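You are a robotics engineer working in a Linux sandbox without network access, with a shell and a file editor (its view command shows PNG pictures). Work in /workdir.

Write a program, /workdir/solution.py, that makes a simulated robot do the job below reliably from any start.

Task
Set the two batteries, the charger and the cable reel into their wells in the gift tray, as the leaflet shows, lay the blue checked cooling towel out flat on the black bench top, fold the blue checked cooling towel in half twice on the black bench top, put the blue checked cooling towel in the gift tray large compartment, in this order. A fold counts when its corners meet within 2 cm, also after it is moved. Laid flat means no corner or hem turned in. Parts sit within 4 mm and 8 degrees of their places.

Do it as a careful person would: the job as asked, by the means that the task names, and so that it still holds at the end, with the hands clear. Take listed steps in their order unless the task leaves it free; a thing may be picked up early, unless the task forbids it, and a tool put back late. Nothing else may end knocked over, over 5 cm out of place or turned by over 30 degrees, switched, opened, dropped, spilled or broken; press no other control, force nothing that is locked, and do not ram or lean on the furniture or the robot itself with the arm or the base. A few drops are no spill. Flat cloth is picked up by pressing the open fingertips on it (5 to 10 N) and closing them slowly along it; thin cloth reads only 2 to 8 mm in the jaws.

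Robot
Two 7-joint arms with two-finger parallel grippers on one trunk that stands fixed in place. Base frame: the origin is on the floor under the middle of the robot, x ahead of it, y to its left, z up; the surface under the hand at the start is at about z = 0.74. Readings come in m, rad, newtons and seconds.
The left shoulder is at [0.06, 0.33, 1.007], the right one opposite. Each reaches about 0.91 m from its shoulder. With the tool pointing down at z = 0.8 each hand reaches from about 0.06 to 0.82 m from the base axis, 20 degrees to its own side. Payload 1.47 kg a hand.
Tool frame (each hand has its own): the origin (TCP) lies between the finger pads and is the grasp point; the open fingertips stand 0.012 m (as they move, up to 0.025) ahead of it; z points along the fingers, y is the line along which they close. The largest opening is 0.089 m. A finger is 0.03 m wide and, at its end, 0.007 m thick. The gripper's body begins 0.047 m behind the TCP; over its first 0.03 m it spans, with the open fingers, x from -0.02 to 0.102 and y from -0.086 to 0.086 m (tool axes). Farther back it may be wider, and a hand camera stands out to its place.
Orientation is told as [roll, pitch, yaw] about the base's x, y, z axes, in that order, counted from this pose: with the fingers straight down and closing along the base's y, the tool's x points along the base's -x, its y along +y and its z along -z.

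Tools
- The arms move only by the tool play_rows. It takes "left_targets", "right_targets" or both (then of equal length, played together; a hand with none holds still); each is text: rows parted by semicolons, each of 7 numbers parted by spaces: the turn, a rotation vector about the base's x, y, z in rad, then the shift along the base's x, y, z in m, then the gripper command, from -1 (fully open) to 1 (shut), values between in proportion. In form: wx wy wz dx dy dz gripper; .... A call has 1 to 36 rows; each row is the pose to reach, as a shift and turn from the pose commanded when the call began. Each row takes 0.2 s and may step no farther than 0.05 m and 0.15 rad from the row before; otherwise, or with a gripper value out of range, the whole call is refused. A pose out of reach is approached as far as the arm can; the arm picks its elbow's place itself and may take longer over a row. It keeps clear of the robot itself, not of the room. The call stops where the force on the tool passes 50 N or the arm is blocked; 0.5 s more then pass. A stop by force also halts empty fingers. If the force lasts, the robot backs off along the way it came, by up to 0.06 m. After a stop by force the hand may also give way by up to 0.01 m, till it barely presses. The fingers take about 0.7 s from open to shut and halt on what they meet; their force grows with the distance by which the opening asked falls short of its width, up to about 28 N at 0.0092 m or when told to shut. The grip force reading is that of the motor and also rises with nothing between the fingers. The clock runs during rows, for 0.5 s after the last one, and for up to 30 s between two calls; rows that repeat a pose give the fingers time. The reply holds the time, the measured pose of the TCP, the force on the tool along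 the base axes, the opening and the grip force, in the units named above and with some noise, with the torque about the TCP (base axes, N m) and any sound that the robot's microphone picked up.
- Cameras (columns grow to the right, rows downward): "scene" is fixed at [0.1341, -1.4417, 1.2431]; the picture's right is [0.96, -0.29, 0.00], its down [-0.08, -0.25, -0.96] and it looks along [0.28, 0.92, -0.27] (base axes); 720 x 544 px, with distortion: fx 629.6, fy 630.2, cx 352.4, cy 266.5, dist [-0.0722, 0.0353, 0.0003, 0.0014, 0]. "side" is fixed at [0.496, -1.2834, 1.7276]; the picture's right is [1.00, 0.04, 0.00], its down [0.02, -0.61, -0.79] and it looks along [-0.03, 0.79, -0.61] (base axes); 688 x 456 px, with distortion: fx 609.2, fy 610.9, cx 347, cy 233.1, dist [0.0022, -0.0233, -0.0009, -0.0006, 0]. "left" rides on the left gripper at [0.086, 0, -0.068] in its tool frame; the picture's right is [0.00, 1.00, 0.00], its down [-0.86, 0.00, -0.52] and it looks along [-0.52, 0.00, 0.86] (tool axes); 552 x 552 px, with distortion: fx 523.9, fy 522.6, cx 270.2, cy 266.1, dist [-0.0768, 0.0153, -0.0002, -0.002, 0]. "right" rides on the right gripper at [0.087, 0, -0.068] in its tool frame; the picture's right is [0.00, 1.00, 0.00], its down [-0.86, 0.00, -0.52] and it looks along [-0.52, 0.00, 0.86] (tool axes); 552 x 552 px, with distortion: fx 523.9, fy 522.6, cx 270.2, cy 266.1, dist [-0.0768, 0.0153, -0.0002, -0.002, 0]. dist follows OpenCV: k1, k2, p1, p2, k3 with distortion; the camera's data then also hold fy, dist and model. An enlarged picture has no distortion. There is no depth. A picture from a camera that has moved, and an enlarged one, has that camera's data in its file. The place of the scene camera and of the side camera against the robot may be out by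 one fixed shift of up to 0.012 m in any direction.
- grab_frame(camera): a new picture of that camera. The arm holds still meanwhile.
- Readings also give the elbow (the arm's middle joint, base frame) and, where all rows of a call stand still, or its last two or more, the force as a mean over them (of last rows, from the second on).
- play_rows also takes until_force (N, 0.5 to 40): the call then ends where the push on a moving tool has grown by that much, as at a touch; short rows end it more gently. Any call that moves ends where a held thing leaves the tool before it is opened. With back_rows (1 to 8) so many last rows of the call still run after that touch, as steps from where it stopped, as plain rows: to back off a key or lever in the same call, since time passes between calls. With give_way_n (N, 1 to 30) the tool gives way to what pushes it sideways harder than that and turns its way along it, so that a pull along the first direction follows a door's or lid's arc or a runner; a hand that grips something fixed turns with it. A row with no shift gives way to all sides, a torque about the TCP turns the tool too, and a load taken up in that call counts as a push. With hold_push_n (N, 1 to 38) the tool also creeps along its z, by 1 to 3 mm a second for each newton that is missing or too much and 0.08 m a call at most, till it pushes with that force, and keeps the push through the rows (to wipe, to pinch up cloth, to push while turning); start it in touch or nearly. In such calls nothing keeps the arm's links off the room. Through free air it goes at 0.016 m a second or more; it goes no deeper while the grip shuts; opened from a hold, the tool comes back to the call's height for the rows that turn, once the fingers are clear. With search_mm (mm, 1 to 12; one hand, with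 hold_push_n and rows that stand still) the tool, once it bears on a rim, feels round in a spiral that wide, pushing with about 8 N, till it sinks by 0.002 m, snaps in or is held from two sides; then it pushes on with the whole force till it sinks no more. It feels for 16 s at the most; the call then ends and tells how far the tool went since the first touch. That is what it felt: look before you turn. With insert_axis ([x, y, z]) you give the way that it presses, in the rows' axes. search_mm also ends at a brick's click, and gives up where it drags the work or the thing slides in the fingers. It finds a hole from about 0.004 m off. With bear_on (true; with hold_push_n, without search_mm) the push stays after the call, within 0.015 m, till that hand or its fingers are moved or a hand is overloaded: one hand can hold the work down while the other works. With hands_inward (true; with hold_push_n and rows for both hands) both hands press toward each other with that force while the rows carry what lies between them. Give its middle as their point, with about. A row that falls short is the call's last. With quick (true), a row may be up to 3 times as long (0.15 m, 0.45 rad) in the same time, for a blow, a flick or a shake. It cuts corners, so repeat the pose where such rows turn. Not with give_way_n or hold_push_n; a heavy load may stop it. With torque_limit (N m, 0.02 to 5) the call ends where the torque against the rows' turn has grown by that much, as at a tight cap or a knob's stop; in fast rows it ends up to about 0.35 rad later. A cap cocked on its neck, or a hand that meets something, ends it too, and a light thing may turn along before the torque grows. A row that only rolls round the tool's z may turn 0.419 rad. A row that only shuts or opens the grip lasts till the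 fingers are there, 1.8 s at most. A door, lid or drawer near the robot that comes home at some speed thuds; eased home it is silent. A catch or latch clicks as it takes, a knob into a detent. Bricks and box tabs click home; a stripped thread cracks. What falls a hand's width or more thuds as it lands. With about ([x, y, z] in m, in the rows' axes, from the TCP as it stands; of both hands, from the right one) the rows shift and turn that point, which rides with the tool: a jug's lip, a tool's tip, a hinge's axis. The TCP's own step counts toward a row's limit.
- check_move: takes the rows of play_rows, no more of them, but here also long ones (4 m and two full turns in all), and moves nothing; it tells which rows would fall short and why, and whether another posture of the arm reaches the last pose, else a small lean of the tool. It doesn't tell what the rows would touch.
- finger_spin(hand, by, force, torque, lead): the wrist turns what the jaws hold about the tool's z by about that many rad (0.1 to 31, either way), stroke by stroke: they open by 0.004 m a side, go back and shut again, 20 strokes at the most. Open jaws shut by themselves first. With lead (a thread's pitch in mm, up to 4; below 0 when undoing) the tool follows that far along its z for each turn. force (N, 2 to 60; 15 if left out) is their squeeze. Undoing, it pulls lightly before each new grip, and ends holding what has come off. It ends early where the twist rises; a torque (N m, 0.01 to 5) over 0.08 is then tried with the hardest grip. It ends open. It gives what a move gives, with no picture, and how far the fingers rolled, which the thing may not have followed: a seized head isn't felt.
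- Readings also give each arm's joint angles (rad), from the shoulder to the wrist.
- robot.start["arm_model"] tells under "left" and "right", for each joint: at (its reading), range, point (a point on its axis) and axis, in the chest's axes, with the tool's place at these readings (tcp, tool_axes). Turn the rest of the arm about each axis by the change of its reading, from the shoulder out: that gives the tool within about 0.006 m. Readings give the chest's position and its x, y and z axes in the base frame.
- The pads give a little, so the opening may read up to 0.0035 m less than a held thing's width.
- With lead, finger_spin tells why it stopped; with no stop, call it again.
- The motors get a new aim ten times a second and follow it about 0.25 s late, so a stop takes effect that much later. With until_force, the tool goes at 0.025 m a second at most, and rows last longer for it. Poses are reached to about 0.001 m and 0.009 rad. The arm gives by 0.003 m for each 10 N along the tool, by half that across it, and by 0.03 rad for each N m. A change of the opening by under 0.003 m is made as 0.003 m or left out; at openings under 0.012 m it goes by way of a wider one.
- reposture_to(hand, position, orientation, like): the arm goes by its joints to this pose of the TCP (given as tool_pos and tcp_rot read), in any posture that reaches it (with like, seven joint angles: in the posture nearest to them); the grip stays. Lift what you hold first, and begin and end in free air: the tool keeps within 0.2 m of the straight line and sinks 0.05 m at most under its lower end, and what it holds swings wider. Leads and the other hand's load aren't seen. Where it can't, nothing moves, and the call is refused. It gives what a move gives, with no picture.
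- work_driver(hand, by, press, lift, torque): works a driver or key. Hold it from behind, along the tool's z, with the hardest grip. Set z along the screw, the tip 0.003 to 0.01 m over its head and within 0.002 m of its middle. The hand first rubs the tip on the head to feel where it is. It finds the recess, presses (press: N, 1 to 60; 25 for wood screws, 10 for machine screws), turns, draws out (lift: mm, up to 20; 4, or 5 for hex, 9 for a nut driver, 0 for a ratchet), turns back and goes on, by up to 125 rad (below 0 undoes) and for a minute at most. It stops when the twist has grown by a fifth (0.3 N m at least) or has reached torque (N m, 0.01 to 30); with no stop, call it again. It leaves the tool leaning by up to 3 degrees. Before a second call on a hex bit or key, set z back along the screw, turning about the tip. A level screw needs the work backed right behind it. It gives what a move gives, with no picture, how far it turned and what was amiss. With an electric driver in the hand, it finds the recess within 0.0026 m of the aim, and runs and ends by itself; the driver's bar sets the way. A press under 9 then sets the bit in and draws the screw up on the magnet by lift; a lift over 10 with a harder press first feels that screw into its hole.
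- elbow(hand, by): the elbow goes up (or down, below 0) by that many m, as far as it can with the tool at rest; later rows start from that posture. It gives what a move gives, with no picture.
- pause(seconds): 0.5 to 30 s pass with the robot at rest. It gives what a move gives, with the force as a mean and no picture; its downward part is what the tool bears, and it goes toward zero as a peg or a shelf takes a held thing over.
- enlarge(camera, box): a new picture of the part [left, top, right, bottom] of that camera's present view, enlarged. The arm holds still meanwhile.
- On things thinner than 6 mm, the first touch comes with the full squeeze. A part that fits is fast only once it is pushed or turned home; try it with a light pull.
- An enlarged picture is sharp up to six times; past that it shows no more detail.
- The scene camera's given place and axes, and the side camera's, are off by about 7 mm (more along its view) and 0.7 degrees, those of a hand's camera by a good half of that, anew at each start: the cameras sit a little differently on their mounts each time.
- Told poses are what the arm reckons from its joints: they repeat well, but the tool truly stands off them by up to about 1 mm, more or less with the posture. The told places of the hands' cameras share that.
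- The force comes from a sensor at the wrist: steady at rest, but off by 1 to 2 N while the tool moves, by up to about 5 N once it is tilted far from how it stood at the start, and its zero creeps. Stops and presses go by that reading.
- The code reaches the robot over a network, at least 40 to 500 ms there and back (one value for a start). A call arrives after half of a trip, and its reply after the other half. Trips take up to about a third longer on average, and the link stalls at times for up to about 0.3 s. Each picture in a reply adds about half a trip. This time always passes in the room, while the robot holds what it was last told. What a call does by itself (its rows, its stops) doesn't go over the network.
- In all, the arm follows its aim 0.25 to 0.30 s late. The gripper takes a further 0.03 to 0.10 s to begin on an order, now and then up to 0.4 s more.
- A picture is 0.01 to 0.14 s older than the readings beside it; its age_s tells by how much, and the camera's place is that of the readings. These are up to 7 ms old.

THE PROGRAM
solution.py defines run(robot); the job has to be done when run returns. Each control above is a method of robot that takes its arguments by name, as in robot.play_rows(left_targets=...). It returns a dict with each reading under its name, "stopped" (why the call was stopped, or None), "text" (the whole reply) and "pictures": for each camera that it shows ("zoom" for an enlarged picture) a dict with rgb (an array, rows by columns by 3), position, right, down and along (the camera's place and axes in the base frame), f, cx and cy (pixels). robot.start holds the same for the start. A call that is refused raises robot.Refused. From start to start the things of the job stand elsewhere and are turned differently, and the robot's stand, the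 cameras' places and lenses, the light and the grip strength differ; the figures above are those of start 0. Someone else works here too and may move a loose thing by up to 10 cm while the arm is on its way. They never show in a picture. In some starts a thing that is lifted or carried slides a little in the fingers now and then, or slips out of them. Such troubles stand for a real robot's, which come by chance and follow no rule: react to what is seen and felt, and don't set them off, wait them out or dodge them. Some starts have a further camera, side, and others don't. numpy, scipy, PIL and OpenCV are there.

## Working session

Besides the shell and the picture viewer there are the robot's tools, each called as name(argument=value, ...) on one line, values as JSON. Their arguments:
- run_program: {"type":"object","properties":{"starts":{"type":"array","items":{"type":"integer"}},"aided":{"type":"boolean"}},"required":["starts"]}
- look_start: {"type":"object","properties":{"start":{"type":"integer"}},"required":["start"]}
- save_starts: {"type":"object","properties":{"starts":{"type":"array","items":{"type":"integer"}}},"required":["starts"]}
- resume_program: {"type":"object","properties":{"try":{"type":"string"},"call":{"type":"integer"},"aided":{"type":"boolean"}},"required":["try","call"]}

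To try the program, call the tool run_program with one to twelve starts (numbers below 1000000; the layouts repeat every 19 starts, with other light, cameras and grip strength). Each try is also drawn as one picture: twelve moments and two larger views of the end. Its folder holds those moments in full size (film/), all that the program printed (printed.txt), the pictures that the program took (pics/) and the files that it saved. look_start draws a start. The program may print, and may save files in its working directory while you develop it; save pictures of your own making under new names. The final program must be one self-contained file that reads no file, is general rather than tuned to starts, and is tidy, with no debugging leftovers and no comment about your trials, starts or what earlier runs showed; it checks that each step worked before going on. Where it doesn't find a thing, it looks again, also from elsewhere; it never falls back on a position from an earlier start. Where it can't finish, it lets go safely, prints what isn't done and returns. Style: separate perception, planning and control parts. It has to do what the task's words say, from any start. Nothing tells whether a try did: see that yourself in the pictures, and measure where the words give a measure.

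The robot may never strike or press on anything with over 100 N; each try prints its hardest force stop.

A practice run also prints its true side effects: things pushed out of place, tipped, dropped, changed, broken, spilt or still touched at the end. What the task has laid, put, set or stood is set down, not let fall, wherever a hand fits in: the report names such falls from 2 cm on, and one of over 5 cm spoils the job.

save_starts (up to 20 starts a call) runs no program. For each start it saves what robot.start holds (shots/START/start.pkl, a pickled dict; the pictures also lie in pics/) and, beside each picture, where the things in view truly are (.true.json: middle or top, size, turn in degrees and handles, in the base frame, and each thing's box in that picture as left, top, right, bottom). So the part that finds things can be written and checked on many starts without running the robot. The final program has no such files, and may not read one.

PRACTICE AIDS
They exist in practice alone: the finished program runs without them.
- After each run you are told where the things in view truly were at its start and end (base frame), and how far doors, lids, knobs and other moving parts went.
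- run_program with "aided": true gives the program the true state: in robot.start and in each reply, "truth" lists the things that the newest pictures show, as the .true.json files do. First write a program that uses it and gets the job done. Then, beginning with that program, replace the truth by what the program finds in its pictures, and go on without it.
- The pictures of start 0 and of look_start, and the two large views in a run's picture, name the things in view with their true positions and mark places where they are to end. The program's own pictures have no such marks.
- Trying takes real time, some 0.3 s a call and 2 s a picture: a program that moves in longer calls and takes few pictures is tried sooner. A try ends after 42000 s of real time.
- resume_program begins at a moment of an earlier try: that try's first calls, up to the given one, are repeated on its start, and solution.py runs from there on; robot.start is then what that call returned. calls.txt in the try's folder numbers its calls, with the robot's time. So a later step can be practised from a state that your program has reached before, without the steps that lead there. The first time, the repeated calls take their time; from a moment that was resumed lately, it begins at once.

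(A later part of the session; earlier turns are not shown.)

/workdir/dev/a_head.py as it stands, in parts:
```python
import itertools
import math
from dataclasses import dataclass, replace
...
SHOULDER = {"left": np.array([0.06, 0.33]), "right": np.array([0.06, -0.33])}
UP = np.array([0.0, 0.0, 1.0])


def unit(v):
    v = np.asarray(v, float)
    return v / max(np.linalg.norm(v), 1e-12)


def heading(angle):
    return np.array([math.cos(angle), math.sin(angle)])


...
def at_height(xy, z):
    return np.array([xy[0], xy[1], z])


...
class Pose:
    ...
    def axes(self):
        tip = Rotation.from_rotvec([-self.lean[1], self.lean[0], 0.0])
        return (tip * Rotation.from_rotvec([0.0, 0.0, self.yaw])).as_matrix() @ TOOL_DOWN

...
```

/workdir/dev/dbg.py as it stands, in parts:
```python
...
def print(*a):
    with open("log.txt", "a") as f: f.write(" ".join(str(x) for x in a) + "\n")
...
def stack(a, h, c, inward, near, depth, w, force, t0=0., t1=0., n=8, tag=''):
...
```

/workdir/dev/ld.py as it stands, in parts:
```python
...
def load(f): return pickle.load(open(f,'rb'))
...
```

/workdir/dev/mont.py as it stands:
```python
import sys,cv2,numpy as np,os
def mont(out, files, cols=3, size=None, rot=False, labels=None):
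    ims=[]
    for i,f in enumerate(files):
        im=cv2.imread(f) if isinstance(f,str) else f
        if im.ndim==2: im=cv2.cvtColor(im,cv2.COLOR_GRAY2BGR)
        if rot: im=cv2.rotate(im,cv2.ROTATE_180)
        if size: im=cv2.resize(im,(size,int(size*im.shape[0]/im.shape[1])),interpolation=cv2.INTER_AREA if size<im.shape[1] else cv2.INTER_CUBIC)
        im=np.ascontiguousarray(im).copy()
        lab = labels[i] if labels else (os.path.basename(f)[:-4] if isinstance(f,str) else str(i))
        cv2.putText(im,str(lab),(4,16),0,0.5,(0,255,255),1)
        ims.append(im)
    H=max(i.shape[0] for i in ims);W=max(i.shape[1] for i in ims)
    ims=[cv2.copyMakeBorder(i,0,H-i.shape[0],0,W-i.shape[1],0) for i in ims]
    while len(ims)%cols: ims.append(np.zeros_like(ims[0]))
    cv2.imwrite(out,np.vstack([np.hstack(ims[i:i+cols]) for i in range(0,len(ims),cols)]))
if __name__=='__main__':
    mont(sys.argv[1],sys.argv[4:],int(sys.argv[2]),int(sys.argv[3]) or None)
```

```bash
cd /workdir && cat dev/dbg.py dev/ld.py dev/mk.sh dev/e1.py
```

```text
import time, pickle
T0 = time.time()
def print(*a):
    with open("log.txt", "a") as f: f.write(" ".join(str(x) for x in a) + "\n")
CAM_AT = np.array([0.0865, 0, -0.068]); CAM_TILT = 0.544
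def view_pose(target, dist, yaw, tilt=CAM_TILT, opening=FULL_OPENING):
    pose = Pose(np.zeros(3), yaw, heading(yaw) * tilt, opening)
    R = pose.axes; along = R @ np.array([-0.5177, 0, 0.8556])
    return pose.but(p=np.array(target) - dist * along - R @ CAM_AT)
class X(Arms):
    n = 0
    def __init__(s, robot):
        Arms.__init__(s, robot)
        for h, sg in (('left', 1), ('right', -1)):
            j7 = robot.start[h + '_joint angles'][6]
            s.pose[h].yaw = wrap(s.pose[h].yaw, sg * (math.pi - 0.3 + j7))
            if s.opening(h) < 0.012 and robot.start[h + '_grip_force'] > 10: s.pose[h].opening = 0.
    def move(s, paths, **k):
        paths = {h: [within_reach(h, q) for q in ([p] if isinstance(p, Pose) else p)] for h, p in paths.items()} if 'hold_push_n' not in k else paths
        r = Arms.move(s, paths, **k)
        for h, p in paths.items():
            g = p if isinstance(p, Pose) else p[-1]
            if not r and 'hold_push_n' not in k and (np.linalg.norm(g.p - s.pose[h].p) > 0.009 or g.turn_to(s.pose[h]) > 0.04): print('SHORT', h, g.p.round(3), round(g.yaw,2), g.lean.round(2), s.pose[h].p.round(3), round(s.pose[h].yaw,2), s.pose[h].lean.round(2), s.reading[h+'_joint angles'])
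        if r and 'changed by as much' not in r: print('STOP', r)
        return r
    def snap(s, cam, tag=''):
        r = s.robot.grab_frame(camera=cam)
        pic = dict(r['pictures'][cam]); pic['truth'] = r.get('truth'); pic['pose'] = {h: vars(p) for h, p in s.pose.items()}
        pickle.dump(pic, open('snap_%03d_%s%s.pkl' % (s.n, cam, tag), 'wb')); s.n += 1
        t = [t for t in r.get('truth', []) if 'towel' in t['name']]
        if t:
            s.tw = t[0]; s.cs = np.array(t[0]['own_corners'])
            print('  snap', s.n - 1, cam, tag, *[str(v).replace(' ','') if k in ('own_corners', 'lies_open', 'top_z') else (k, v) for k, v in t[0].items() if k not in ('name', 'centre', 'corners')])
        return pic
    def rd(s, tag=''):
        r = s.reading
        print(tag, 't', r['clock'], 'real %.0f' % (time.time() - T0), *[str((h[0], r[h + '_tool_pos'], round(s.pose[h].yaw, 2), r[h + '_force'], r[h + '_opening'])).replace(' ','') for h in HANDS])
    def pinch(s, spots, opening=0.035, force=7, n=6):
        s.move({h: Pose(at_height(p, 0.80), y, opening=opening) for h, (p, y) in spots.items()})
        s.move({h: s.pose[h].at_z(0.769) for h in spots})
        s.move({h: s.pose[h] for h in spots}, settle=1, hold_push_n=force)
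        s.rd('touch')
        s.move({h: s.pose[h].but(opening=0.) for h in spots}, jaw=opening / n, settle=1, hold_push_n=force)
        s.rd('pinched')
TIP = 0.025
def tip_pose(p, yaw, lean=(0, 0), opening=0.):
    q = Pose(p, yaw, lean, opening)
    return q.shifted(-TIP * q.axes[:, 2])
YL, YR = 1.5 * math.pi, -1.5 * math.pi
YAW = {'left': YL, 'right': YR}
def seq(ps): return {h: [p[h] for p in ps] for h in ps[0]}
def look(a, x, y, dist=0.5):
    a.move({'left': view_pose([x, y, 0.74], dist, math.pi * 1.5, 0.4), 'right': Pose([0.4, -0.38, 1.0], -4.7)})
    a.snap('left')
def zoom(a, h, box=(176, 270, 376, 470), tag=''):
    r = a.robot.enlarge(camera=h, box=list(box))
    pic = dict(r['pictures']['zoom']); pic['truth'] = r.get('truth')
    pickle.dump(pic, open('snap_%03d_z%s%s.pkl' % (a.n, h[0], tag), 'wb')); a.n += 1
    t = [t for t in r.get('truth') or [] if 'towel' in t['name']]
    if t: a.cs = np.array(t[0]['own_corners'])
def home(a):
    for h, s in (('left', 1), ('right', -1)):
        a.swing(h, Pose([0.45, 0.33 * s, 0.95], 4.0 * s)); print(h, a.reading[h + '_joint angles'], a.reading['clock'])
def jaw_yaw(h, inward, near): return wrap(angle_of(inward) + math.pi / 2, near, math.pi)
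def grab(a, spots, depth=0.032, w=0.05, force=7, z0=0.769):
    ps = {h: Pose(at_height(c[:2] + i * (depth - w / 2), z0), jaw_yaw(h, i, near), opening=w) for h, (c, i, near) in spots.items()}
    a.move({h: [p.at_z(0.85), p] for h, p in ps.items()})
    a.move({h: a.pose[h] for h in ps}, settle=1, hold_push_n=force); a.rd('touch')
    for _ in range(3):
        if not a.move({h: a.pose[h].but(opening=0.) for h in ps}, jaw=0.007, hold_push_n=force): break
        for h in ps: a.pose[h].opening = a.opening(h)
    a.rd('pinched')
    return ps
def arc(a, start, goal, turn, lean, rise, zend=0.012):
    def at(t, z, l):
        return {h: tip_pose(at_height(start[h].p[:2] + (goal[h] - start[h].p[:2]) * t, 0.74 + z), start[h].yaw + turn[h] * min(1, t / 0.9), lean[h] * l) for h in start}
    return seq([at(0.06, 0.3 * rise, 0), at(0.25, 0.8 * rise, 0.3), at(0.5, rise, 0.6), at(0.75, 0.8 * rise, 0.9), at(0.92, 0.35 * rise, 1), at(1.0, zend, 1)])
def release(a, hs, w=0.04):
    a.move({h: a.pose[h].but(opening=w) for h in hs}, jaw=0.015)
    a.move({h: a.pose[h].shifted([0, 0, 0.1]) for h in hs})
def stack(a, h, c, inward, near, depth, w, force, t0=0., t1=0., n=8, tag=''):
    y = jaw_yaw(h, inward, near); s = c[:2] + inward * (depth - w / 2)
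    def at(z, t, o): return tip_pose(at_height(s, z), y, -inward * t, o)
    a.move({h: [at(0.82, t0, w), at(0.749, t0, w)]})
    a.move({h: a.pose[h]}, settle=2, hold_push_n=force); a.rd('touch' + tag)
    z = (a.pose[h].p + TIP * a.pose[h].axes[:, 2])[2]
    zoom(a, h, (126, 200, 426, 500))
    for _ in range(3):
        if not a.move({h: at(z, t1, 0.)}, jaw=w / n, hold_push_n=force): break
        a.pose[h].opening = a.opening(h)
    a.rd('pinched'); zoom(a, h)

def scoop(a, h, c, inward, near, depth, w, thick, force=10, n=8):
    y = jaw_yaw(h, inward, near); s = c[:2] + inward * (depth - w / 2)
    def at(z, o): return tip_pose(at_height(s, z), y, -inward * thick / (max(o, 0.018) + 0.007), o)
    a.move({h: [at(0.82, w), at(0.746 + thick, w)]})
    a.move({h: a.pose[h]}, settle=2, hold_push_n=force); a.rd('touch'); print(a.reading[h + '_wrist_torque'])
    z = (a.pose[h].p + TIP * a.pose[h].axes[:, 2])[2]
    zoom(a, h, (126, 200, 426, 500))
    for _ in range(3):
        o0 = a.opening(h)
        if not a.move({h: [at(z + 0.002 * (1 - o / w), o) for o in np.linspace(w, 0, n + 1) if o < o0 - 0.002 or o == 0]}, hold_push_n=force): break
        a.pose[h].opening = a.opening(h)
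    a.rd('pinched'); zoom(a, h)
    return {h: Pose(at_height(s, z), y)}
def px(pic, P):
    d = np.asarray(P) - pic['position']; z = d @ pic['along']
    return pic['cx'] + pic['f'] * (d @ pic['right']) / z, pic['cy'] + pic['f'] * (d @ pic['down']) / z
def peek(a, h, c, yaw, tag='', tilt=-0.35, dist=0.2, half=80):
    q = view_pose(c, dist, yaw, tilt)
    a.move({h: [a.pose[h].at_z(max(a.pose[h].p[2], 0.82)), q]})
    zoom(a, h, (270 - half, 266 - half, 270 + half, 266 + half), tag)
import pickle, glob, numpy as np, cv2, sys
sys.path.insert(0,'/workdir/dev')
from mont import mont
def load(f): return pickle.load(open(f,'rb'))
def proj(pic, P):
    d = np.asarray(P,float) - pic['position']
    z = d @ pic['along']; x = d @ pic['right'] / z; y = d @ pic['down'] / z
    k1, k2, p1, p2, k3 = pic.get('dist', np.zeros(5))
    r2 = x * x + y * y; k = 1 + k1 * r2 + k2 * r2 ** 2 + k3 * r2 ** 3
    xd = x * k + 2 * p1 * x * y + p2 * (r2 + 2 * x * x); yd = y * k + p1 * (r2 + 2 * y * y) + 2 * p2 * x * y
    return np.stack([pic['cx'] + pic['f'] * xd, pic['cy'] + pic.get('fy', pic['f']) * yd],-1)
def tw(pic):
    t=[t for t in pic.get('truth') or [] if 'towel' in t['name']]
    return t[0] if t else None
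def ortho(pic, c, half=0.25, res=0.001, z=0.741):
    n=int(2*half/res); g=(np.arange(n)-n/2+0.5)*res
    X,Y=np.meshgrid(c[0]-g,c[1]-g,indexing='ij')
    uv=proj(pic,np.stack([X,Y,np.full_like(X,z)],-1)).astype(np.float32)
    return cv2.remap(pic['rgb'][...,::-1],uv[...,0],uv[...,1],cv2.INTER_CUBIC)
def marked(pic):
    im=np.ascontiguousarray(pic['rgb'][...,::-1]).copy(); t=tw(pic)
    if t:
        for i,q in enumerate(proj(pic,t['own_corners'])):
            q=tuple(int(np.clip(v,-1e4,1e4)) for v in q); cv2.circle(im,q,4,(0,0,255),1); cv2.putText(im,str(i),(q[0]+4,q[1]-4),0,0.5,(0,0,255),1)
    return im
if __name__=='__main__':
    fs=[f for a in sys.argv[3:] for f in sorted(glob.glob(a))]
    mont('/workdir/v/a.jpg',[marked(load(f)) for f in fs],int(sys.argv[1]),int(sys.argv[2]),labels=[f.split('/')[-2][4:]+' '+f.split('/')[-1][5:-4] for f in fs])
#!/bin/bash
cd /workdir/dev; cat a_head.py c_ctl.py dbg.py $1 > ../solution.py; python3 -m py_compile ../solution.py
def comfy(h, q):
    w = q.p[:2] - 0.247 * q.axes[:2, 2] - SHOULDER[h]
    return arm_stretch(h, q) < 0.62 and np.linalg.norm(w) > 0.2
def run(robot):
    a = X(robot)
    T = {}
    def upd(tr):
        for t in tr or []:
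            T[t['name'] + (str(t['centre']) if 'battery' in t['name'] else '')] = t
    upd(robot.start['truth'])
    a.move({'left': view_pose([0.5, 0.27, 0.74], 0.56, math.pi), 'right': view_pose([0.48, -0.33, 0.74], 0.56, -math.pi)}); a.rd('survey')
    upd(a.snap('right', 'S')['truth']); upd(a.snap('left', 'S')['truth'])
    a.move({'left': Pose([0.4, 0.45, 1.1], math.pi), 'right': view_pose([0.46, -0.03, 0.74], 0.5, -math.pi)})
    upd(a.snap('right', 'S')['truth'])
    c = np.array(T['cable reel']['centre'])
    for h, s in (('right', -1), ('left', 1)):
        for yaw, dist, off in ((math.pi, 0.36, 0.1), (math.pi, 0.17, 0), (1.5 * math.pi, 0.17, 0), (1.5 * math.pi, 0.36, -0.1), (0.5 * math.pi, 0.36, 0.1), (0.5 * math.pi, 0.17, 0)):
            for tilt in (0.25, 0.4, 0.544, 0.1, 0.7, -0.1):
                q = view_pose(c + at_height(left_of(heading(s * yaw)) * off, 0), dist, s * yaw, tilt)
                if comfy(h, q): break
            else:
                print('skip', h, yaw, dist); continue
            a.move({h: q}); a.snap(h, 'C')
        a.move({h: Pose([0.42, 0.45 * s, 1.0], s * math.pi)})
    a.move({'right': view_pose(at_height(T['gift tray']['centre'], 0.74), 0.40, -math.pi)}); a.snap('right', 'T')
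    for k, t in T.items():
        if k[:6] in ('gift b', 'charge', 'cable '):
            y = math.radians(t['yaw']) + (math.pi / 2 if 'batt' in k else 0)
            y = wrap(y, -math.pi, math.pi)
            a.move({'right': [a.pose['right'].at_z(max(0.9, a.pose['right'].p[2])), Pose(at_height(t['centre'], 0.9), y), Pose(at_height(t['centre'], 0.83), y)]}); a.snap('right', 'H')
            print(k, a.reading['right_joint angles'])
```

```bash
cd /workdir && cat dev/mont.py && ls runs/020_start0 && python3 - <<'E'
import sys; sys.path.insert(0,'dev')
from ld import *
fs=sorted(glob.glob('runs/020_start0/snap*'))
p=load(fs[0]); print({k:v for k,v in p.items() if k not in('rgb','truth')})
for t in load([f for f in fs if 'T.pkl' in f][0])['truth']: print(t)
for t in p['truth']: print(t)
E
python3 dev/ld.py 4 480 'runs/020_start0/snap*[STH].pkl'
```

```text
import sys,cv2,numpy as np,os
def mont(out, files, cols=3, size=None, rot=False, labels=None):
    ims=[]
    for i,f in enumerate(files):
        im=cv2.imread(f) if isinstance(f,str) else f
        if im.ndim==2: im=cv2.cvtColor(im,cv2.COLOR_GRAY2BGR)
        if rot: im=cv2.rotate(im,cv2.ROTATE_180)
        if size: im=cv2.resize(im,(size,int(size*im.shape[0]/im.shape[1])),interpolation=cv2.INTER_AREA if size<im.shape[1] else cv2.INTER_CUBIC)
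        im=np.ascontiguousarray(im).copy()
        lab = labels[i] if labels else (os.path.basename(f)[:-4] if isinstance(f,str) else str(i))
        cv2.putText(im,str(lab),(4,16),0,0.5,(0,255,255),1)
        ims.append(im)
    H=max(i.shape[0] for i in ims);W=max(i.shape[1] for i in ims)
    ims=[cv2.copyMakeBorder(i,0,H-i.shape[0],0,W-i.shape[1],0) for i in ims]
    while len(ims)%cols: ims.append(np.zeros_like(ims[0]))
    cv2.imwrite(out,np.vstack([np.hstack(ims[i:i+cols]) for i in range(0,len(ims),cols)]))
if __name__=='__main__':
    mont(sys.argv[1],sys.argv[4:],int(sys.argv[2]),int(sys.argv[3]) or None)
calls.txt
film
film.png
log.txt
pics
printed.txt
snap_000_rightS.pkl
snap_001_leftS.pkl
snap_002_rightS.pkl
snap_003_rightC.pkl
snap_004_rightC.pkl
snap_005_rightC.pkl
snap_006_rightC.pkl
snap_007_rightC.pkl
snap_008_rightC.pkl
snap_009_leftC.pkl
snap_010_leftC.pkl
snap_011_leftC.pkl
snap_012_leftC.pkl
snap_013_leftC.pkl
snap_014_leftC.pkl
snap_015_rightT.pkl
snap_016_rightH.pkl
snap_017_rightH.pkl
snap_018_rightH.pkl
snap_019_rightH.pkl
solution.py
{'position': array([ 0.4792, -0.3292,  1.2991]), 'right': array([-1.3e-03, -1.0e+00,  5.0e-04]), 'down': array([-1.0e+00,  1.3e-03, -6.0e-04]), 'along': array([ 6.e-04, -5.e-04, -1.e+00]), 'f': 523.9, 'cx': 270.2, 'cy': 266.1, 'fy': 522.6, 'dist': array([-0.0768,  0.0153, -0.0002, -0.002 ,  0.    ]), 'model': 'radial', 'age_s': 0.115, 'pose': {'left': {'p': array([0.4614, 0.2694, 1.198 ]), 'yaw': 3.1426231683835235, 'lean': array([-0.54800189,  0.00123095]), 'opening': 0.089}, 'right': {'p': array([ 0.4409, -0.3299,  1.1974]), 'yaw': -3.1431853071795857, 'lean': array([-0.54499931,  0.000868  ]), 'opening': 0.089}}}
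{'name': 'gift battery', 'centre': [0.278, 0.015, 0.749], 'size': [0.018, 0.065, 0.018], 'yaw': 154.0, 'tilt': 0, 'foot_top_z': [0.74, 0.758]}
{'name': 'gift battery', 'centre': [0.258, -0.27, 0.749], 'size': [0.018, 0.065, 0.018], 'yaw': -28.0, 'tilt': 0, 'foot_top_z': [0.74, 0.758]}
{'name': 'charger', 'centre': [0.265, -0.406, 0.751], 'size': [0.052, 0.036, 0.022], 'yaw': -78.0, 'tilt': 0, 'foot_top_z': [0.74, 0.762]}
{'name': 'cable reel', 'centre': [0.434, -0.031, 0.749], 'size': [0.046, 0.046, 0.018], 'yaw': -34.0, 'tilt': 0, 'foot_top_z': [0.74, 0.758]}
{'name': 'blue checked cooling towel', 'centre': [0.558, 0.331, 0.759], 'corners': [[0.464, 0.298, 0.747], [0.678, 0.257, 0.755], [0.694, 0.401, 0.741], [0.484, 0.41, 0.747]], 'top_z': 0.809, 'own_corners': [[0.511, 0.412, 0.741], [0.466, 0.367, 0.741], [0.682, 0.285, 0.746], [0.694, 0.401, 0.741]], 'lies_open': 0.3}
{'name': 'black bench top', 'top': [0.57, 0.03, 0.74], 'size': [1.18, 0.7], 'yaw': 90.0}
{'name': 'gift tray large compartment', 'top': [0.46, -0.241, 0.744], 'size': [0.196, 0.244], 'yaw': -90.0}
{'name': 'gift tray', 'centre': [0.46, -0.29, 0.755], 'size': [0.3, 0.25, 0.03], 'yaw': -90.0, 'tilt': 0, 'foot_top_z': [0.74, 0.77]}
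{'name': 'leaflet', 'centre': [0.734, -0.309, 0.873], 'size': [0.42, 0.193, 0.265], 'yaw': -87.0, 'tilt': 0, 'foot_top_z': [0.74, 1.005]}
{'name': 'gift battery', 'centre': [0.278, 0.015, 0.749], 'size': [0.018, 0.065, 0.018], 'yaw': 154.0, 'tilt': 0, 'foot_top_z': [0.74, 0.758]}
{'name': 'gift battery', 'centre': [0.258, -0.27, 0.749], 'size': [0.018, 0.065, 0.018], 'yaw': -28.0, 'tilt': 0, 'foot_top_z': [0.74, 0.758]}
{'name': 'charger', 'centre': [0.265, -0.406, 0.751], 'size': [0.052, 0.036, 0.022], 'yaw': -78.0, 'tilt': 0, 'foot_top_z': [0.74, 0.762]}
{'name': 'cable reel', 'centre': [0.434, -0.031, 0.749], 'size': [0.046, 0.046, 0.018], 'yaw': -34.0, 'tilt': 0, 'foot_top_z': [0.74, 0.758]}
{'name': 'blue checked cooling towel', 'centre': [0.558, 0.331, 0.759], 'corners': [[0.464, 0.298, 0.747], [0.678, 0.257, 0.755], [0.694, 0.401, 0.741], [0.484, 0.41, 0.747]], 'top_z': 0.809, 'own_corners': [[0.511, 0.412, 0.741], [0.466, 0.367, 0.741], [0.682, 0.285, 0.746], [0.694, 0.401, 0.741]], 'lies_open': 0.3}
{'name': 'black bench top', 'top': [0.57, 0.03, 0.74], 'size': [1.18, 0.7], 'yaw': 90.0}
{'name': 'gift tray large compartment', 'top': [0.46, -0.241, 0.744], 'size': [0.196, 0.244], 'yaw': -90.0}
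```

View /workdir/v/a.jpg

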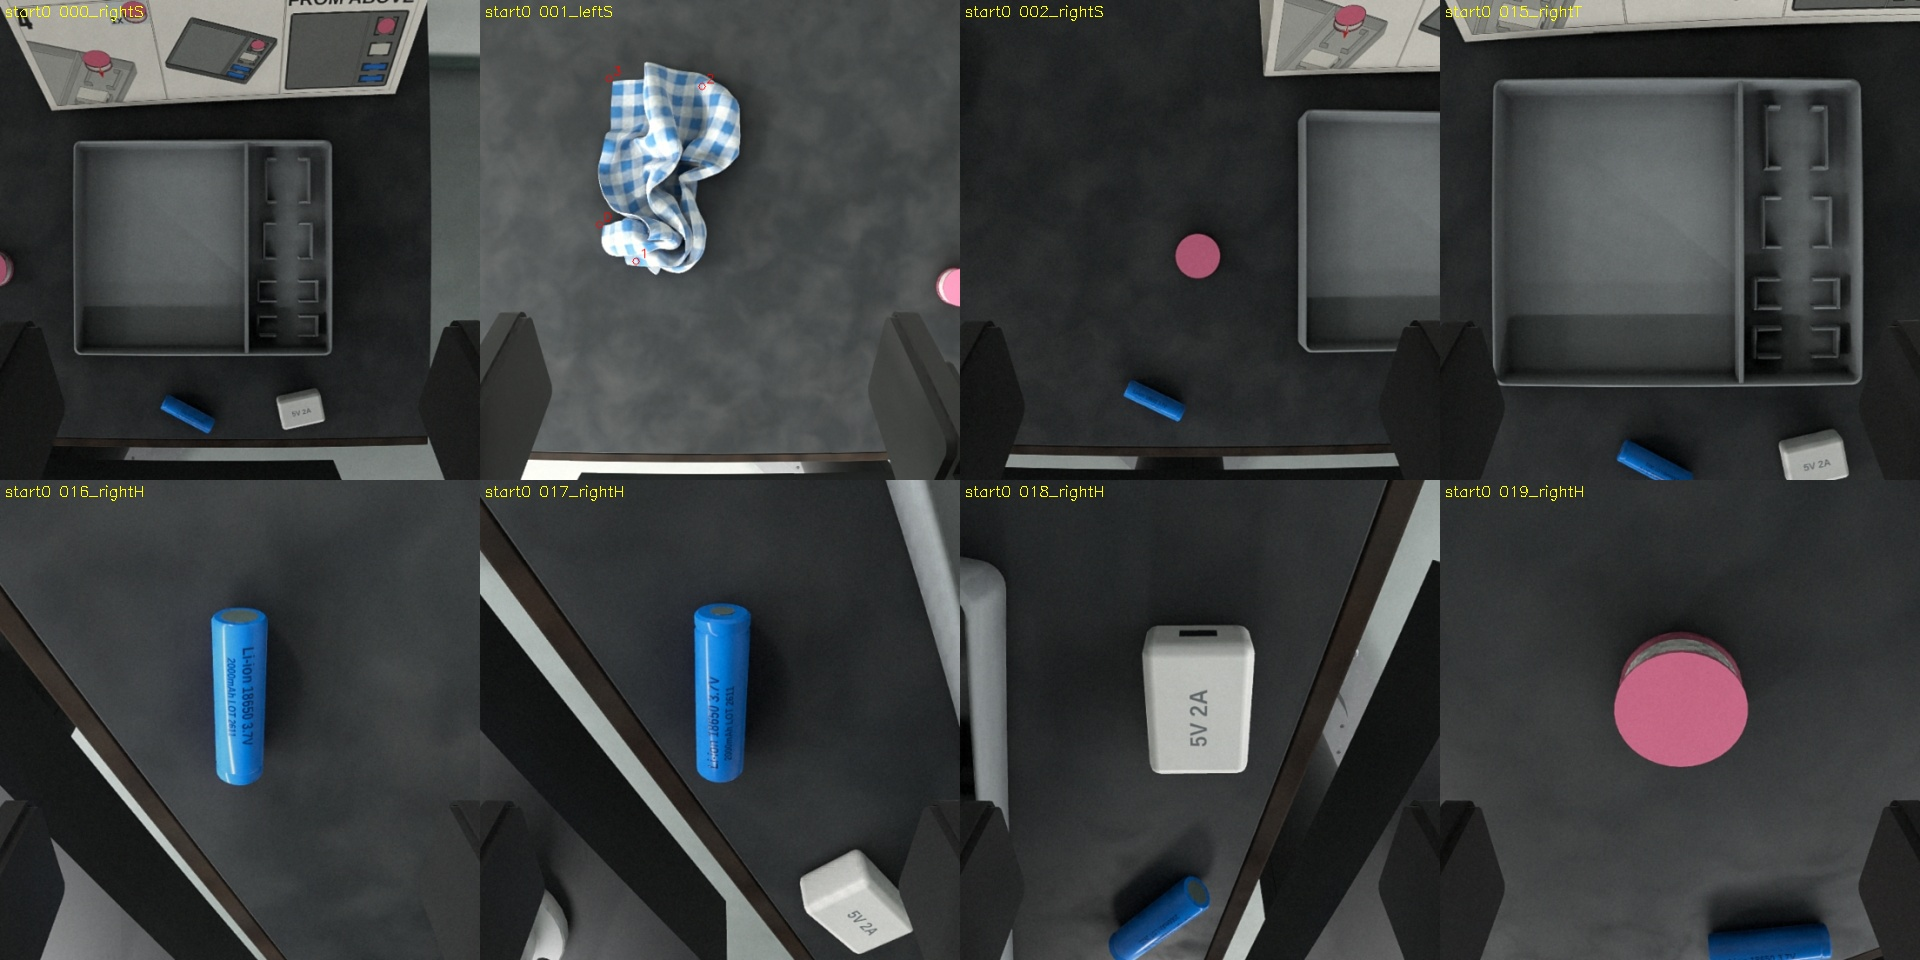

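```bash
cd /workdir && cat > dev/b_see.py <<'E'


# ---------------------------------------------------------------- perception: cameras

class View:
    """A picture and its camera. `mount` corrects the camera's place (shift, turn) on its hand."""

    def __init__(self, picture, mount=(0.0,) * 6):
        self.picture = picture
        told = np.column_stack([picture["right"], picture["down"], picture["along"]])
        self.centre = picture["position"] + told @ mount[:3]
        self.axes = told @ Rotation.from_rotvec(mount[3:]).as_matrix()
        self.focal = np.array([picture["f"], picture.get("fy", picture["f"])])
        self.middle = np.array([picture["cx"], picture["cy"]])
        self.lens = np.array(picture.get("dist", np.zeros(5)), float)
        self.size = np.array(picture["rgb"].shape[1::-1])

    @functools.cached_property
    def rgb(self):
        """The picture without its colour cast, judged by its dull pixels."""
        rgb = self.picture["rgb"].astype(np.float32)
        sample = cv2.blur(rgb, (5, 5))[::4, ::4].reshape(-1, 3) + 1
        shares = sample / sample.mean(axis=1, keepdims=True)
        dull = (np.ptp(shares, axis=1) < 0.3) & (sample.min(axis=1) > 12) & (sample.max(axis=1) < 240)
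        return rgb / np.median(shares[dull], axis=0) if dull.sum() > 200 else rgb

    def slopes(self, points):
        local = (np.asarray(points, float) - self.centre) @ self.axes
        return local[..., :2] / np.maximum(local[..., 2:], 1e-3)

    def pixels(self, points):
        x, y = np.moveaxis(np.clip(self.slopes(points), -1.2, 1.2), -1, 0)
        k1, k2, p1, p2, k3 = self.lens
        r2 = x * x + y * y
        radial = 1 + r2 * (k1 + r2 * (k2 + r2 * k3))
        bent = np.stack([x * radial + 2 * p1 * x * y + p2 * (r2 + 2 * x * x),
                         y * radial + 2 * p2 * x * y + p1 * (r2 + 2 * y * y)], axis=-1)
        return self.middle + self.focal * bent

    def slopes_at(self, pixels):
        bent = (np.asarray(pixels, float).reshape(-1, 1, 2) - self.middle) / self.focal
        return cv2.undistortPoints(bent, np.eye(3), self.lens).reshape(-1, 2)

    def on_level(self, pixels, z):
        """Where the rays of these pixels meet the level plane at height z."""
        slopes = self.slopes_at(pixels)
        rays = np.column_stack([slopes, np.ones(len(slopes))]) @ self.axes.T
        return self.centre[:2] + rays[:, :2] * (z - self.centre[2]) / np.minimum(rays[:, 2:], -1e-3)

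    def shows(self, points, margin=3):
        """Which points lie in the picture, clear of its border and of the open fingers."""
        pixels, slopes = self.pixels(points), self.slopes(points)
        inside = np.all((pixels >= margin) & (pixels <= self.size - 1 - margin), axis=-1)
        return inside & ~((slopes[..., 1] > 0.15) & (np.abs(slopes[..., 0]) > 0.33))

    def sample(self, points, image=None):
        """The colours (or the values of `image`) seen at a two-dimensional array of points."""
        at = self.pixels(points).astype(np.float32)
        return cv2.remap(self.rgb if image is None else image, at[..., 0], at[..., 1], cv2.INTER_LINEAR)


# ---------------------------------------------------------------- perception: rigid parts

def rounded_cylinder(radius, length, edge):
    """Points on the rims of a cylinder that stands along z."""
    around = np.linspace(0, 2 * math.pi, 48, endpoint=False)
    return np.array([[*heading(a) * (radius - edge * (1 - math.cos(b))),
                      end * (length / 2 - edge * (1 - math.sin(b)))]
                     for a in around for b in (0.0, 0.8, 1.57) for end in (-1, 1)])


def rounded_box(size, edge):
    ball = np.array([unit(v) for v in itertools.product((0, 1, 2), repeat=3) if any(v)])
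    corner = np.array(size) / 2 - edge + edge * ball
    return np.concatenate([corner * signs for signs in itertools.product((-1, 1), repeat=3)])


@dataclass(eq=False)
class Kind:
    """A kind of part. Its x axis is its length, which ends up across the row of wells."""
    name: str
    length: float
    width: float
    height: float
    hull: np.ndarray
    colour: tuple

    @property
    def is_round(self):
        return self.length == self.width


BATTERY = Kind("battery", 0.065, 0.018, 0.018, rounded_cylinder(0.009, 0.065, 0.001)[:, ::-1], (-1, 0, 1))
CHARGER = Kind("charger", 0.052, 0.036, 0.022, rounded_box((0.052, 0.036, 0.022), 0.003), (0.4, 0.4, 0.2))
REEL = Kind("cable reel", 0.046, 0.046, 0.018, rounded_cylinder(0.023, 0.018, 0.0003), (1, -1, 0))
COMPASS = np.array([heading(a) for a in np.linspace(0, 2 * math.pi, 40, endpoint=False)])


@dataclass(eq=False)
class Part:
    """A part as seen: its middle, the direction of its length, and the misfit of its outline (m)."""
    kind: Kind
    p: np.ndarray
    yaw: float
    misfit: float = 0.0
    outline: np.ndarray = None

    def points(self, local):
        return self.p + np.asarray(local) @ Rotation.from_rotvec(self.yaw * UP).as_matrix().T

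    def outline_errors(self, view, swell):
        """How far, in pixels, the seen outline stands out from the expected one all around."""
        expected = (view.slopes(self.points(self.kind.hull)) @ COMPASS.T).max(axis=0)
        return (self.outline - expected) * view.focal[0] - swell


def coloured_patches(view, kind):
    """Outlines (pixels) of the patches that have the colour of this kind of part."""
    rgb = cv2.GaussianBlur(view.rgb, (0, 0), 0.7)
    signal = rgb @ np.float32(kind.colour)
    if kind is CHARGER:
        signal[np.ptp(rgb, axis=2) > 0.3 * rgb.max(axis=2)] = 0
        floor = float(np.percentile(signal, 35))
        seeds = signal > floor + 0.55 * (min(np.percentile(signal, 99.8), 255) - floor)
    else:
        floor = 0.0
        seeds = signal > (0.4 if kind is BATTERY else 0.2) * (rgb @ np.abs(np.float32(kind.colour)) + 40)
    labels, _ = ndimage.label(cv2.morphologyEx(seeds.astype(np.uint8), cv2.MORPH_CLOSE, np.ones((5, 5))))
    for index, box in enumerate(ndimage.find_objects(labels), 1):
        if (labels[box] == index).sum() < 120:
            continue
        pad = 4 + (box[0].stop - box[0].start) // 3
        box = tuple(slice(max(s.start - pad, 0), s.stop + pad) for s in box)
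        seed = labels[box] == index
        level = floor + (0.35 if kind is CHARGER else 0.25) * (np.median(signal[box][seed]) - floor)
        fine = cv2.resize(signal[box], None, fx=3, fy=3, interpolation=cv2.INTER_LINEAR) > level
        pieces, _ = ndimage.label(fine)
        own = np.isin(pieces, np.unique(pieces[1::3, 1::3][seed])) & fine
        if own.any():
            hull = cv2.convexHull(cv2.findNonZero(own.astype(np.uint8))).reshape(-1, 2)
            yield (hull - 1) / 3 + [box[1].start, box[0].start]


def fit_part(view, kind, pixels, z):
    """The pose at height z in which this kind of part best explains an outline."""
    ground = view.on_level(pixels, z)
    middle, sides, turn = cv2.minAreaRect(np.float32(ground * 1000))
    if not 0.7 < max(sides) / 1000 / kind.length < 1.6:
        return None
    yaw = math.radians(turn) + (math.pi / 2 if sides[0] < sides[1] else 0.0)
    outline = (view.slopes_at(pixels) @ COMPASS.T).max(axis=0)

    def errors(v):
        part = Part(kind, at_height(v[:2] / 1000, z), v[2] / 30, outline=outline)
        return np.append(part.outline_errors(view, v[3]), [2 * (v[3] - 0.5), 1e-3 * (v[2] - 30 * yaw)])

    fit = least_squares(errors, [*middle, 30 * yaw, 0.5], loss="soft_l1", f_scale=0.7)
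    p = at_height(fit.x[:2] / 1000, z)
    misfit = np.sqrt(np.mean(fit.fun ** 2)) * np.linalg.norm(p - view.centre) / view.focal[0]
    return Part(kind, p, fit.x[2] / 30, misfit, outline)


def find_parts(view, kind, z=None, tolerance=0.0014):
    """The parts of a kind that lie wholly in view with their middles at height z, best first."""
    z = BENCH_Z + kind.height / 2 if z is None else z
    parts = [fit_part(view, kind, pixels, z) for pixels in coloured_patches(view, kind)]
    parts = [p for p in parts if p and p.misfit < tolerance and view.shows(p.points(kind.hull)).all()]
    return sorted(parts, key=lambda part: part.misfit)


def fit_mount(sightings):
    """A hand camera's mounting error from pictures of one resting part: (mount, misfits in pixels)."""
    first = sightings[0][1]

    def errors(v):
        rows = []
        for picture, seen in sightings:
            part = replace(seen, p=first.p + at_height(v[6:8] / 1000, 0.0), yaw=first.yaw + v[8] / 30)
            errors = part.outline_errors(View(picture, v[:6] * MOUNT_SPREAD), 0.0)
            rows.append(errors - np.clip(errors.mean(), v[9] - 0.4, v[9] + 0.4))
        return np.concatenate([*rows, v[:6], [1e-3 * v[8], 2 * (v[9] - 0.5)]])

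    fit = least_squares(errors, np.zeros(10), loss="soft_l1", f_scale=1.0)
    misfits = fit.fun[:-8].reshape(len(sightings), -1)
    return fit.x[:6] * MOUNT_SPREAD, np.sqrt(np.mean(misfits ** 2, axis=1))
E
python3 - <<'E'
import re
s=open('/workdir/dev/a_head.py').read()
s=s.replace("import itertools\n","import functools\nimport itertools\n").replace('UP = np.array([0.0, 0.0, 1.0])','UP = np.array([0.0, 0.0, 1.0])\nBENCH_Z = 0.74\nMOUNT_SPREAD = np.array([0.003, 0.003, 0.003, 0.005, 0.005, 0.005])')
open('/workdir/dev/a_head.py','w').write(s)
E
cat > dev/env.py <<'E'
import sys; sys.path.insert(0,'/workdir/dev')
from ld import *
import os,time
for _f in ('a_head','b_see','b_tray','b_cloth','c_plan'):
    if os.path.exists('/workdir/dev/%s.py'%_f): exec(compile(open('/workdir/dev/%s.py'%_f).read(),_f,'exec'))
np.set_printoptions(precision=4,suppress=True,linewidth=160)
E
cat > dev/t1.py <<'E'
from env import *
M={}
for d in sorted(glob.glob('/workdir/runs/020_start*')):
    for h in ('right','left'):
        S=[]
        for f in sorted(glob.glob(d+'/snap*%sC.pkl'%h)):
            p=load(f); v=View(p); tr=[t for t in p['truth'] if t['name']=='cable reel']
            ps=[q for q in find_parts(v,REEL) if tr and np.linalg.norm(q.p-tr[0]['centre'])<.03]
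            if ps: S.append((p,ps[0],tr[0]['centre']))
        if len(S)<2: print(d,h,len(S)); continue
        t0=time.time(); m,e=fit_mount([s[:2] for s in S]); M[d[-7:].split('t')[-1],h]=m
        er=[(find_parts(View(s[0],m),REEL)[0].p-s[2])[:2]*1000 for s in S]
        print(d[-7:],h[0],len(S),(m*1000).round(1),e.round(1),'err',np.mean(er,0).round(1),np.std(er,0).round(2),'%.1f'%(time.time()-t0))
pickle.dump(M,open('/workdir/dev/mounts.pkl','wb'))
E
cd dev && python3 t1.py
```

```text
_start0 r 6 [-1.6  1.2  8.   0.8 -0.9 -0.6] [0.7 0.3 0.3 0.8 0.6 0.2] err [-0.5  0.5] [0.03 0.04] 0.3
_start0 l 2 [ 1.2 -1.1 -3.4  2.2 -1.9 -0.3] [0.3 0.3] err [ 0.2 -2.4] [0. 0.] 0.1
_start1 r 6 [-1.8 -6.6  7.3 -3.   3.1 -4.7] [0.7 0.5 0.6 0.3 0.6 0.4] err [ 1.7 -0.2] [0.23 0.27] 0.3
_start1 l 4 [-2.5 -4.   2.9  0.4  2.   1.1] [0.3 0.2 0.1 0.3] err [ 1.1 -0.4] [0.04 0.05] 0.3
start12 r 6 [ 1.1 -1.6 -0.7 -1.5  0.6  1.6] [0.4 0.2 0.3 0.2 0.4 0.2] err [1.  0.5] [0.15 0.14] 0.3
start12 l 6 [ 0.4 -3.9  9.9 -1.9 -2.4  3. ] [0.3 0.5 0.3 0.2 0.3 0.3] err [-0.2 -0.6] [0.12 0.1 ] 0.3
start16 r 6 [-0.2 -0.7  8.5  1.9  1.  -3.3] [0.4 0.4 0.3 0.2 0.4 0.2] err [2.  0.8] [0.14 0.13] 0.3
start16 l 6 [ 1.6 -2.7  0.8  6.5 -5.1 -1.2] [0.4 0.8 0.6 0.2 0.3 0.6] err [ 0.1 -0.4] [0.14 0.21] 0.3
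start18 r 6 [-1.7 -0.  -4.4 -8.3  1.4 15.4] [0.7 0.4 0.2 0.3 0.8 0.3] err [-0.1 -0.2] [0.29 0.26] 0.3
start18 l 4 [-1.6 -0.5 -5.1  1.4 -1.1  1.1] [0.5 0.4 0.2 0.4] err [-0.5 -0.7] [0.09 0.15] 0.2
_start3 r 6 [ 1.3  1.1  3.8 -5.8  1.   3.4] [0.4 0.2 0.2 0.3 0.4 0.3] err [-0.2  1. ] [0.12 0.12] 0.3
_start3 l 5 [-0.9  3.6 -3.1  2.7 -0.8  4.1] [0.2 0.2 0.2 1.1 0.2] err [-1.  -0.6] [0.06 0.03] 0.3
_start4 r 6 [-1.1  1.4  5.8 -0.9  2.7 -3.2] [0.4 0.6 0.4 0.4 0.5 0.3] err [-1.2 -0.7] [0.13 0.13] 0.3
_start4 l 6 [-1.9 -0.5  2.1  3.3 -1.3  4.7] [0.4 0.3 0.2 0.2 0.3 0.3] err [0.4 0.2] [0.07 0.07] 0.3Traceback (most recent call last):
  File "/workdir/dev/t1.py", line 12, in <module>
    er=[(find_parts(View(s[0],m),REEL)[0].p-s[2])[:2]*1000 for s in S]
         ~~~~~~~~~~~~~~~~~~~~~~~~~~~~~^^^
IndexError: list index out of range
```

```bash
cd /workdir/dev && python3 - <<'E'
s=open('t1.py').read()
s=s.replace("        if len(S)<2:","        S=[s for s in S if s[2]==S[-1][2]]\n        if len(S)<2:")
open('t1.py','w').write(s)
E
python3 t1.py | tail -6
cat > t2.py <<'E'
from env import *
M=pickle.load(open('mounts.pkl','rb'))
ims=[]
for d in sorted(glob.glob('/workdir/runs/020_start*')):
    k=d.split('t')[-1]
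    if (k,'right') not in M: continue
    p=load(glob.glob(d+'/snap*T.pkl')[0]); v=View(p,M[k,'right'])
    c=np.array([t for t in p['truth'] if t['name']=='gift tray'][0]['centre'])
    g=np.arange(-.14,.14,.00025); gy=np.arange(-.035,-.165,-.00025)
    X,Y=np.meshgrid(c[0]-g,c[1]+gy,indexing='ij')
    im=v.sample(np.stack([X,Y,X*0+.752],-1)); im=np.clip(im/np.percentile(im,99)*240,0,255)
    ims.append(im[...,::-1].astype(np.uint8))
mont('/workdir/v/a.jpg',ims[:3]+[np.mean(ims,0).astype(np.uint8)],4)
E
python3 t2.py
```

```text
_start6 r 2 [-0.6  1.3  0.  -1.  -0.2  0.1] [0.4 0.2] err [ 0.4 -0.3] [0. 0.] 0.1
/workdir/runs/020_start6 left 1
_start7 r 6 [1.4 3.  0.1 3.6 2.4 6.3] [0.3 0.2 0.2 0.2 0.3 0.2] err [0.3 0.2] [0.07 0.05] 0.3
_start7 l 6 [ 3.4 -1.3  4.   7.7  2.4 10.2] [0.3 0.3 0.3 0.2 0.2 0.3] err [-0.9  0.2] [0.08 0.06] 0.4
_start9 r 6 [-0.3  1.7  4.7  0.2  0.1 -0.3] [1.9 0.4 0.4 1.7 0.5 0.2] err [-0.2 -0.4] [0.12 0.13] 0.3
_start9 l 6 [-2.9  3.3  2.3 -6.6  1.4 -0.5] [2.1 0.9 0.8 0.3 0.6 0.6] err [1.2 0.3] [0.24 0.35] 0.4
```

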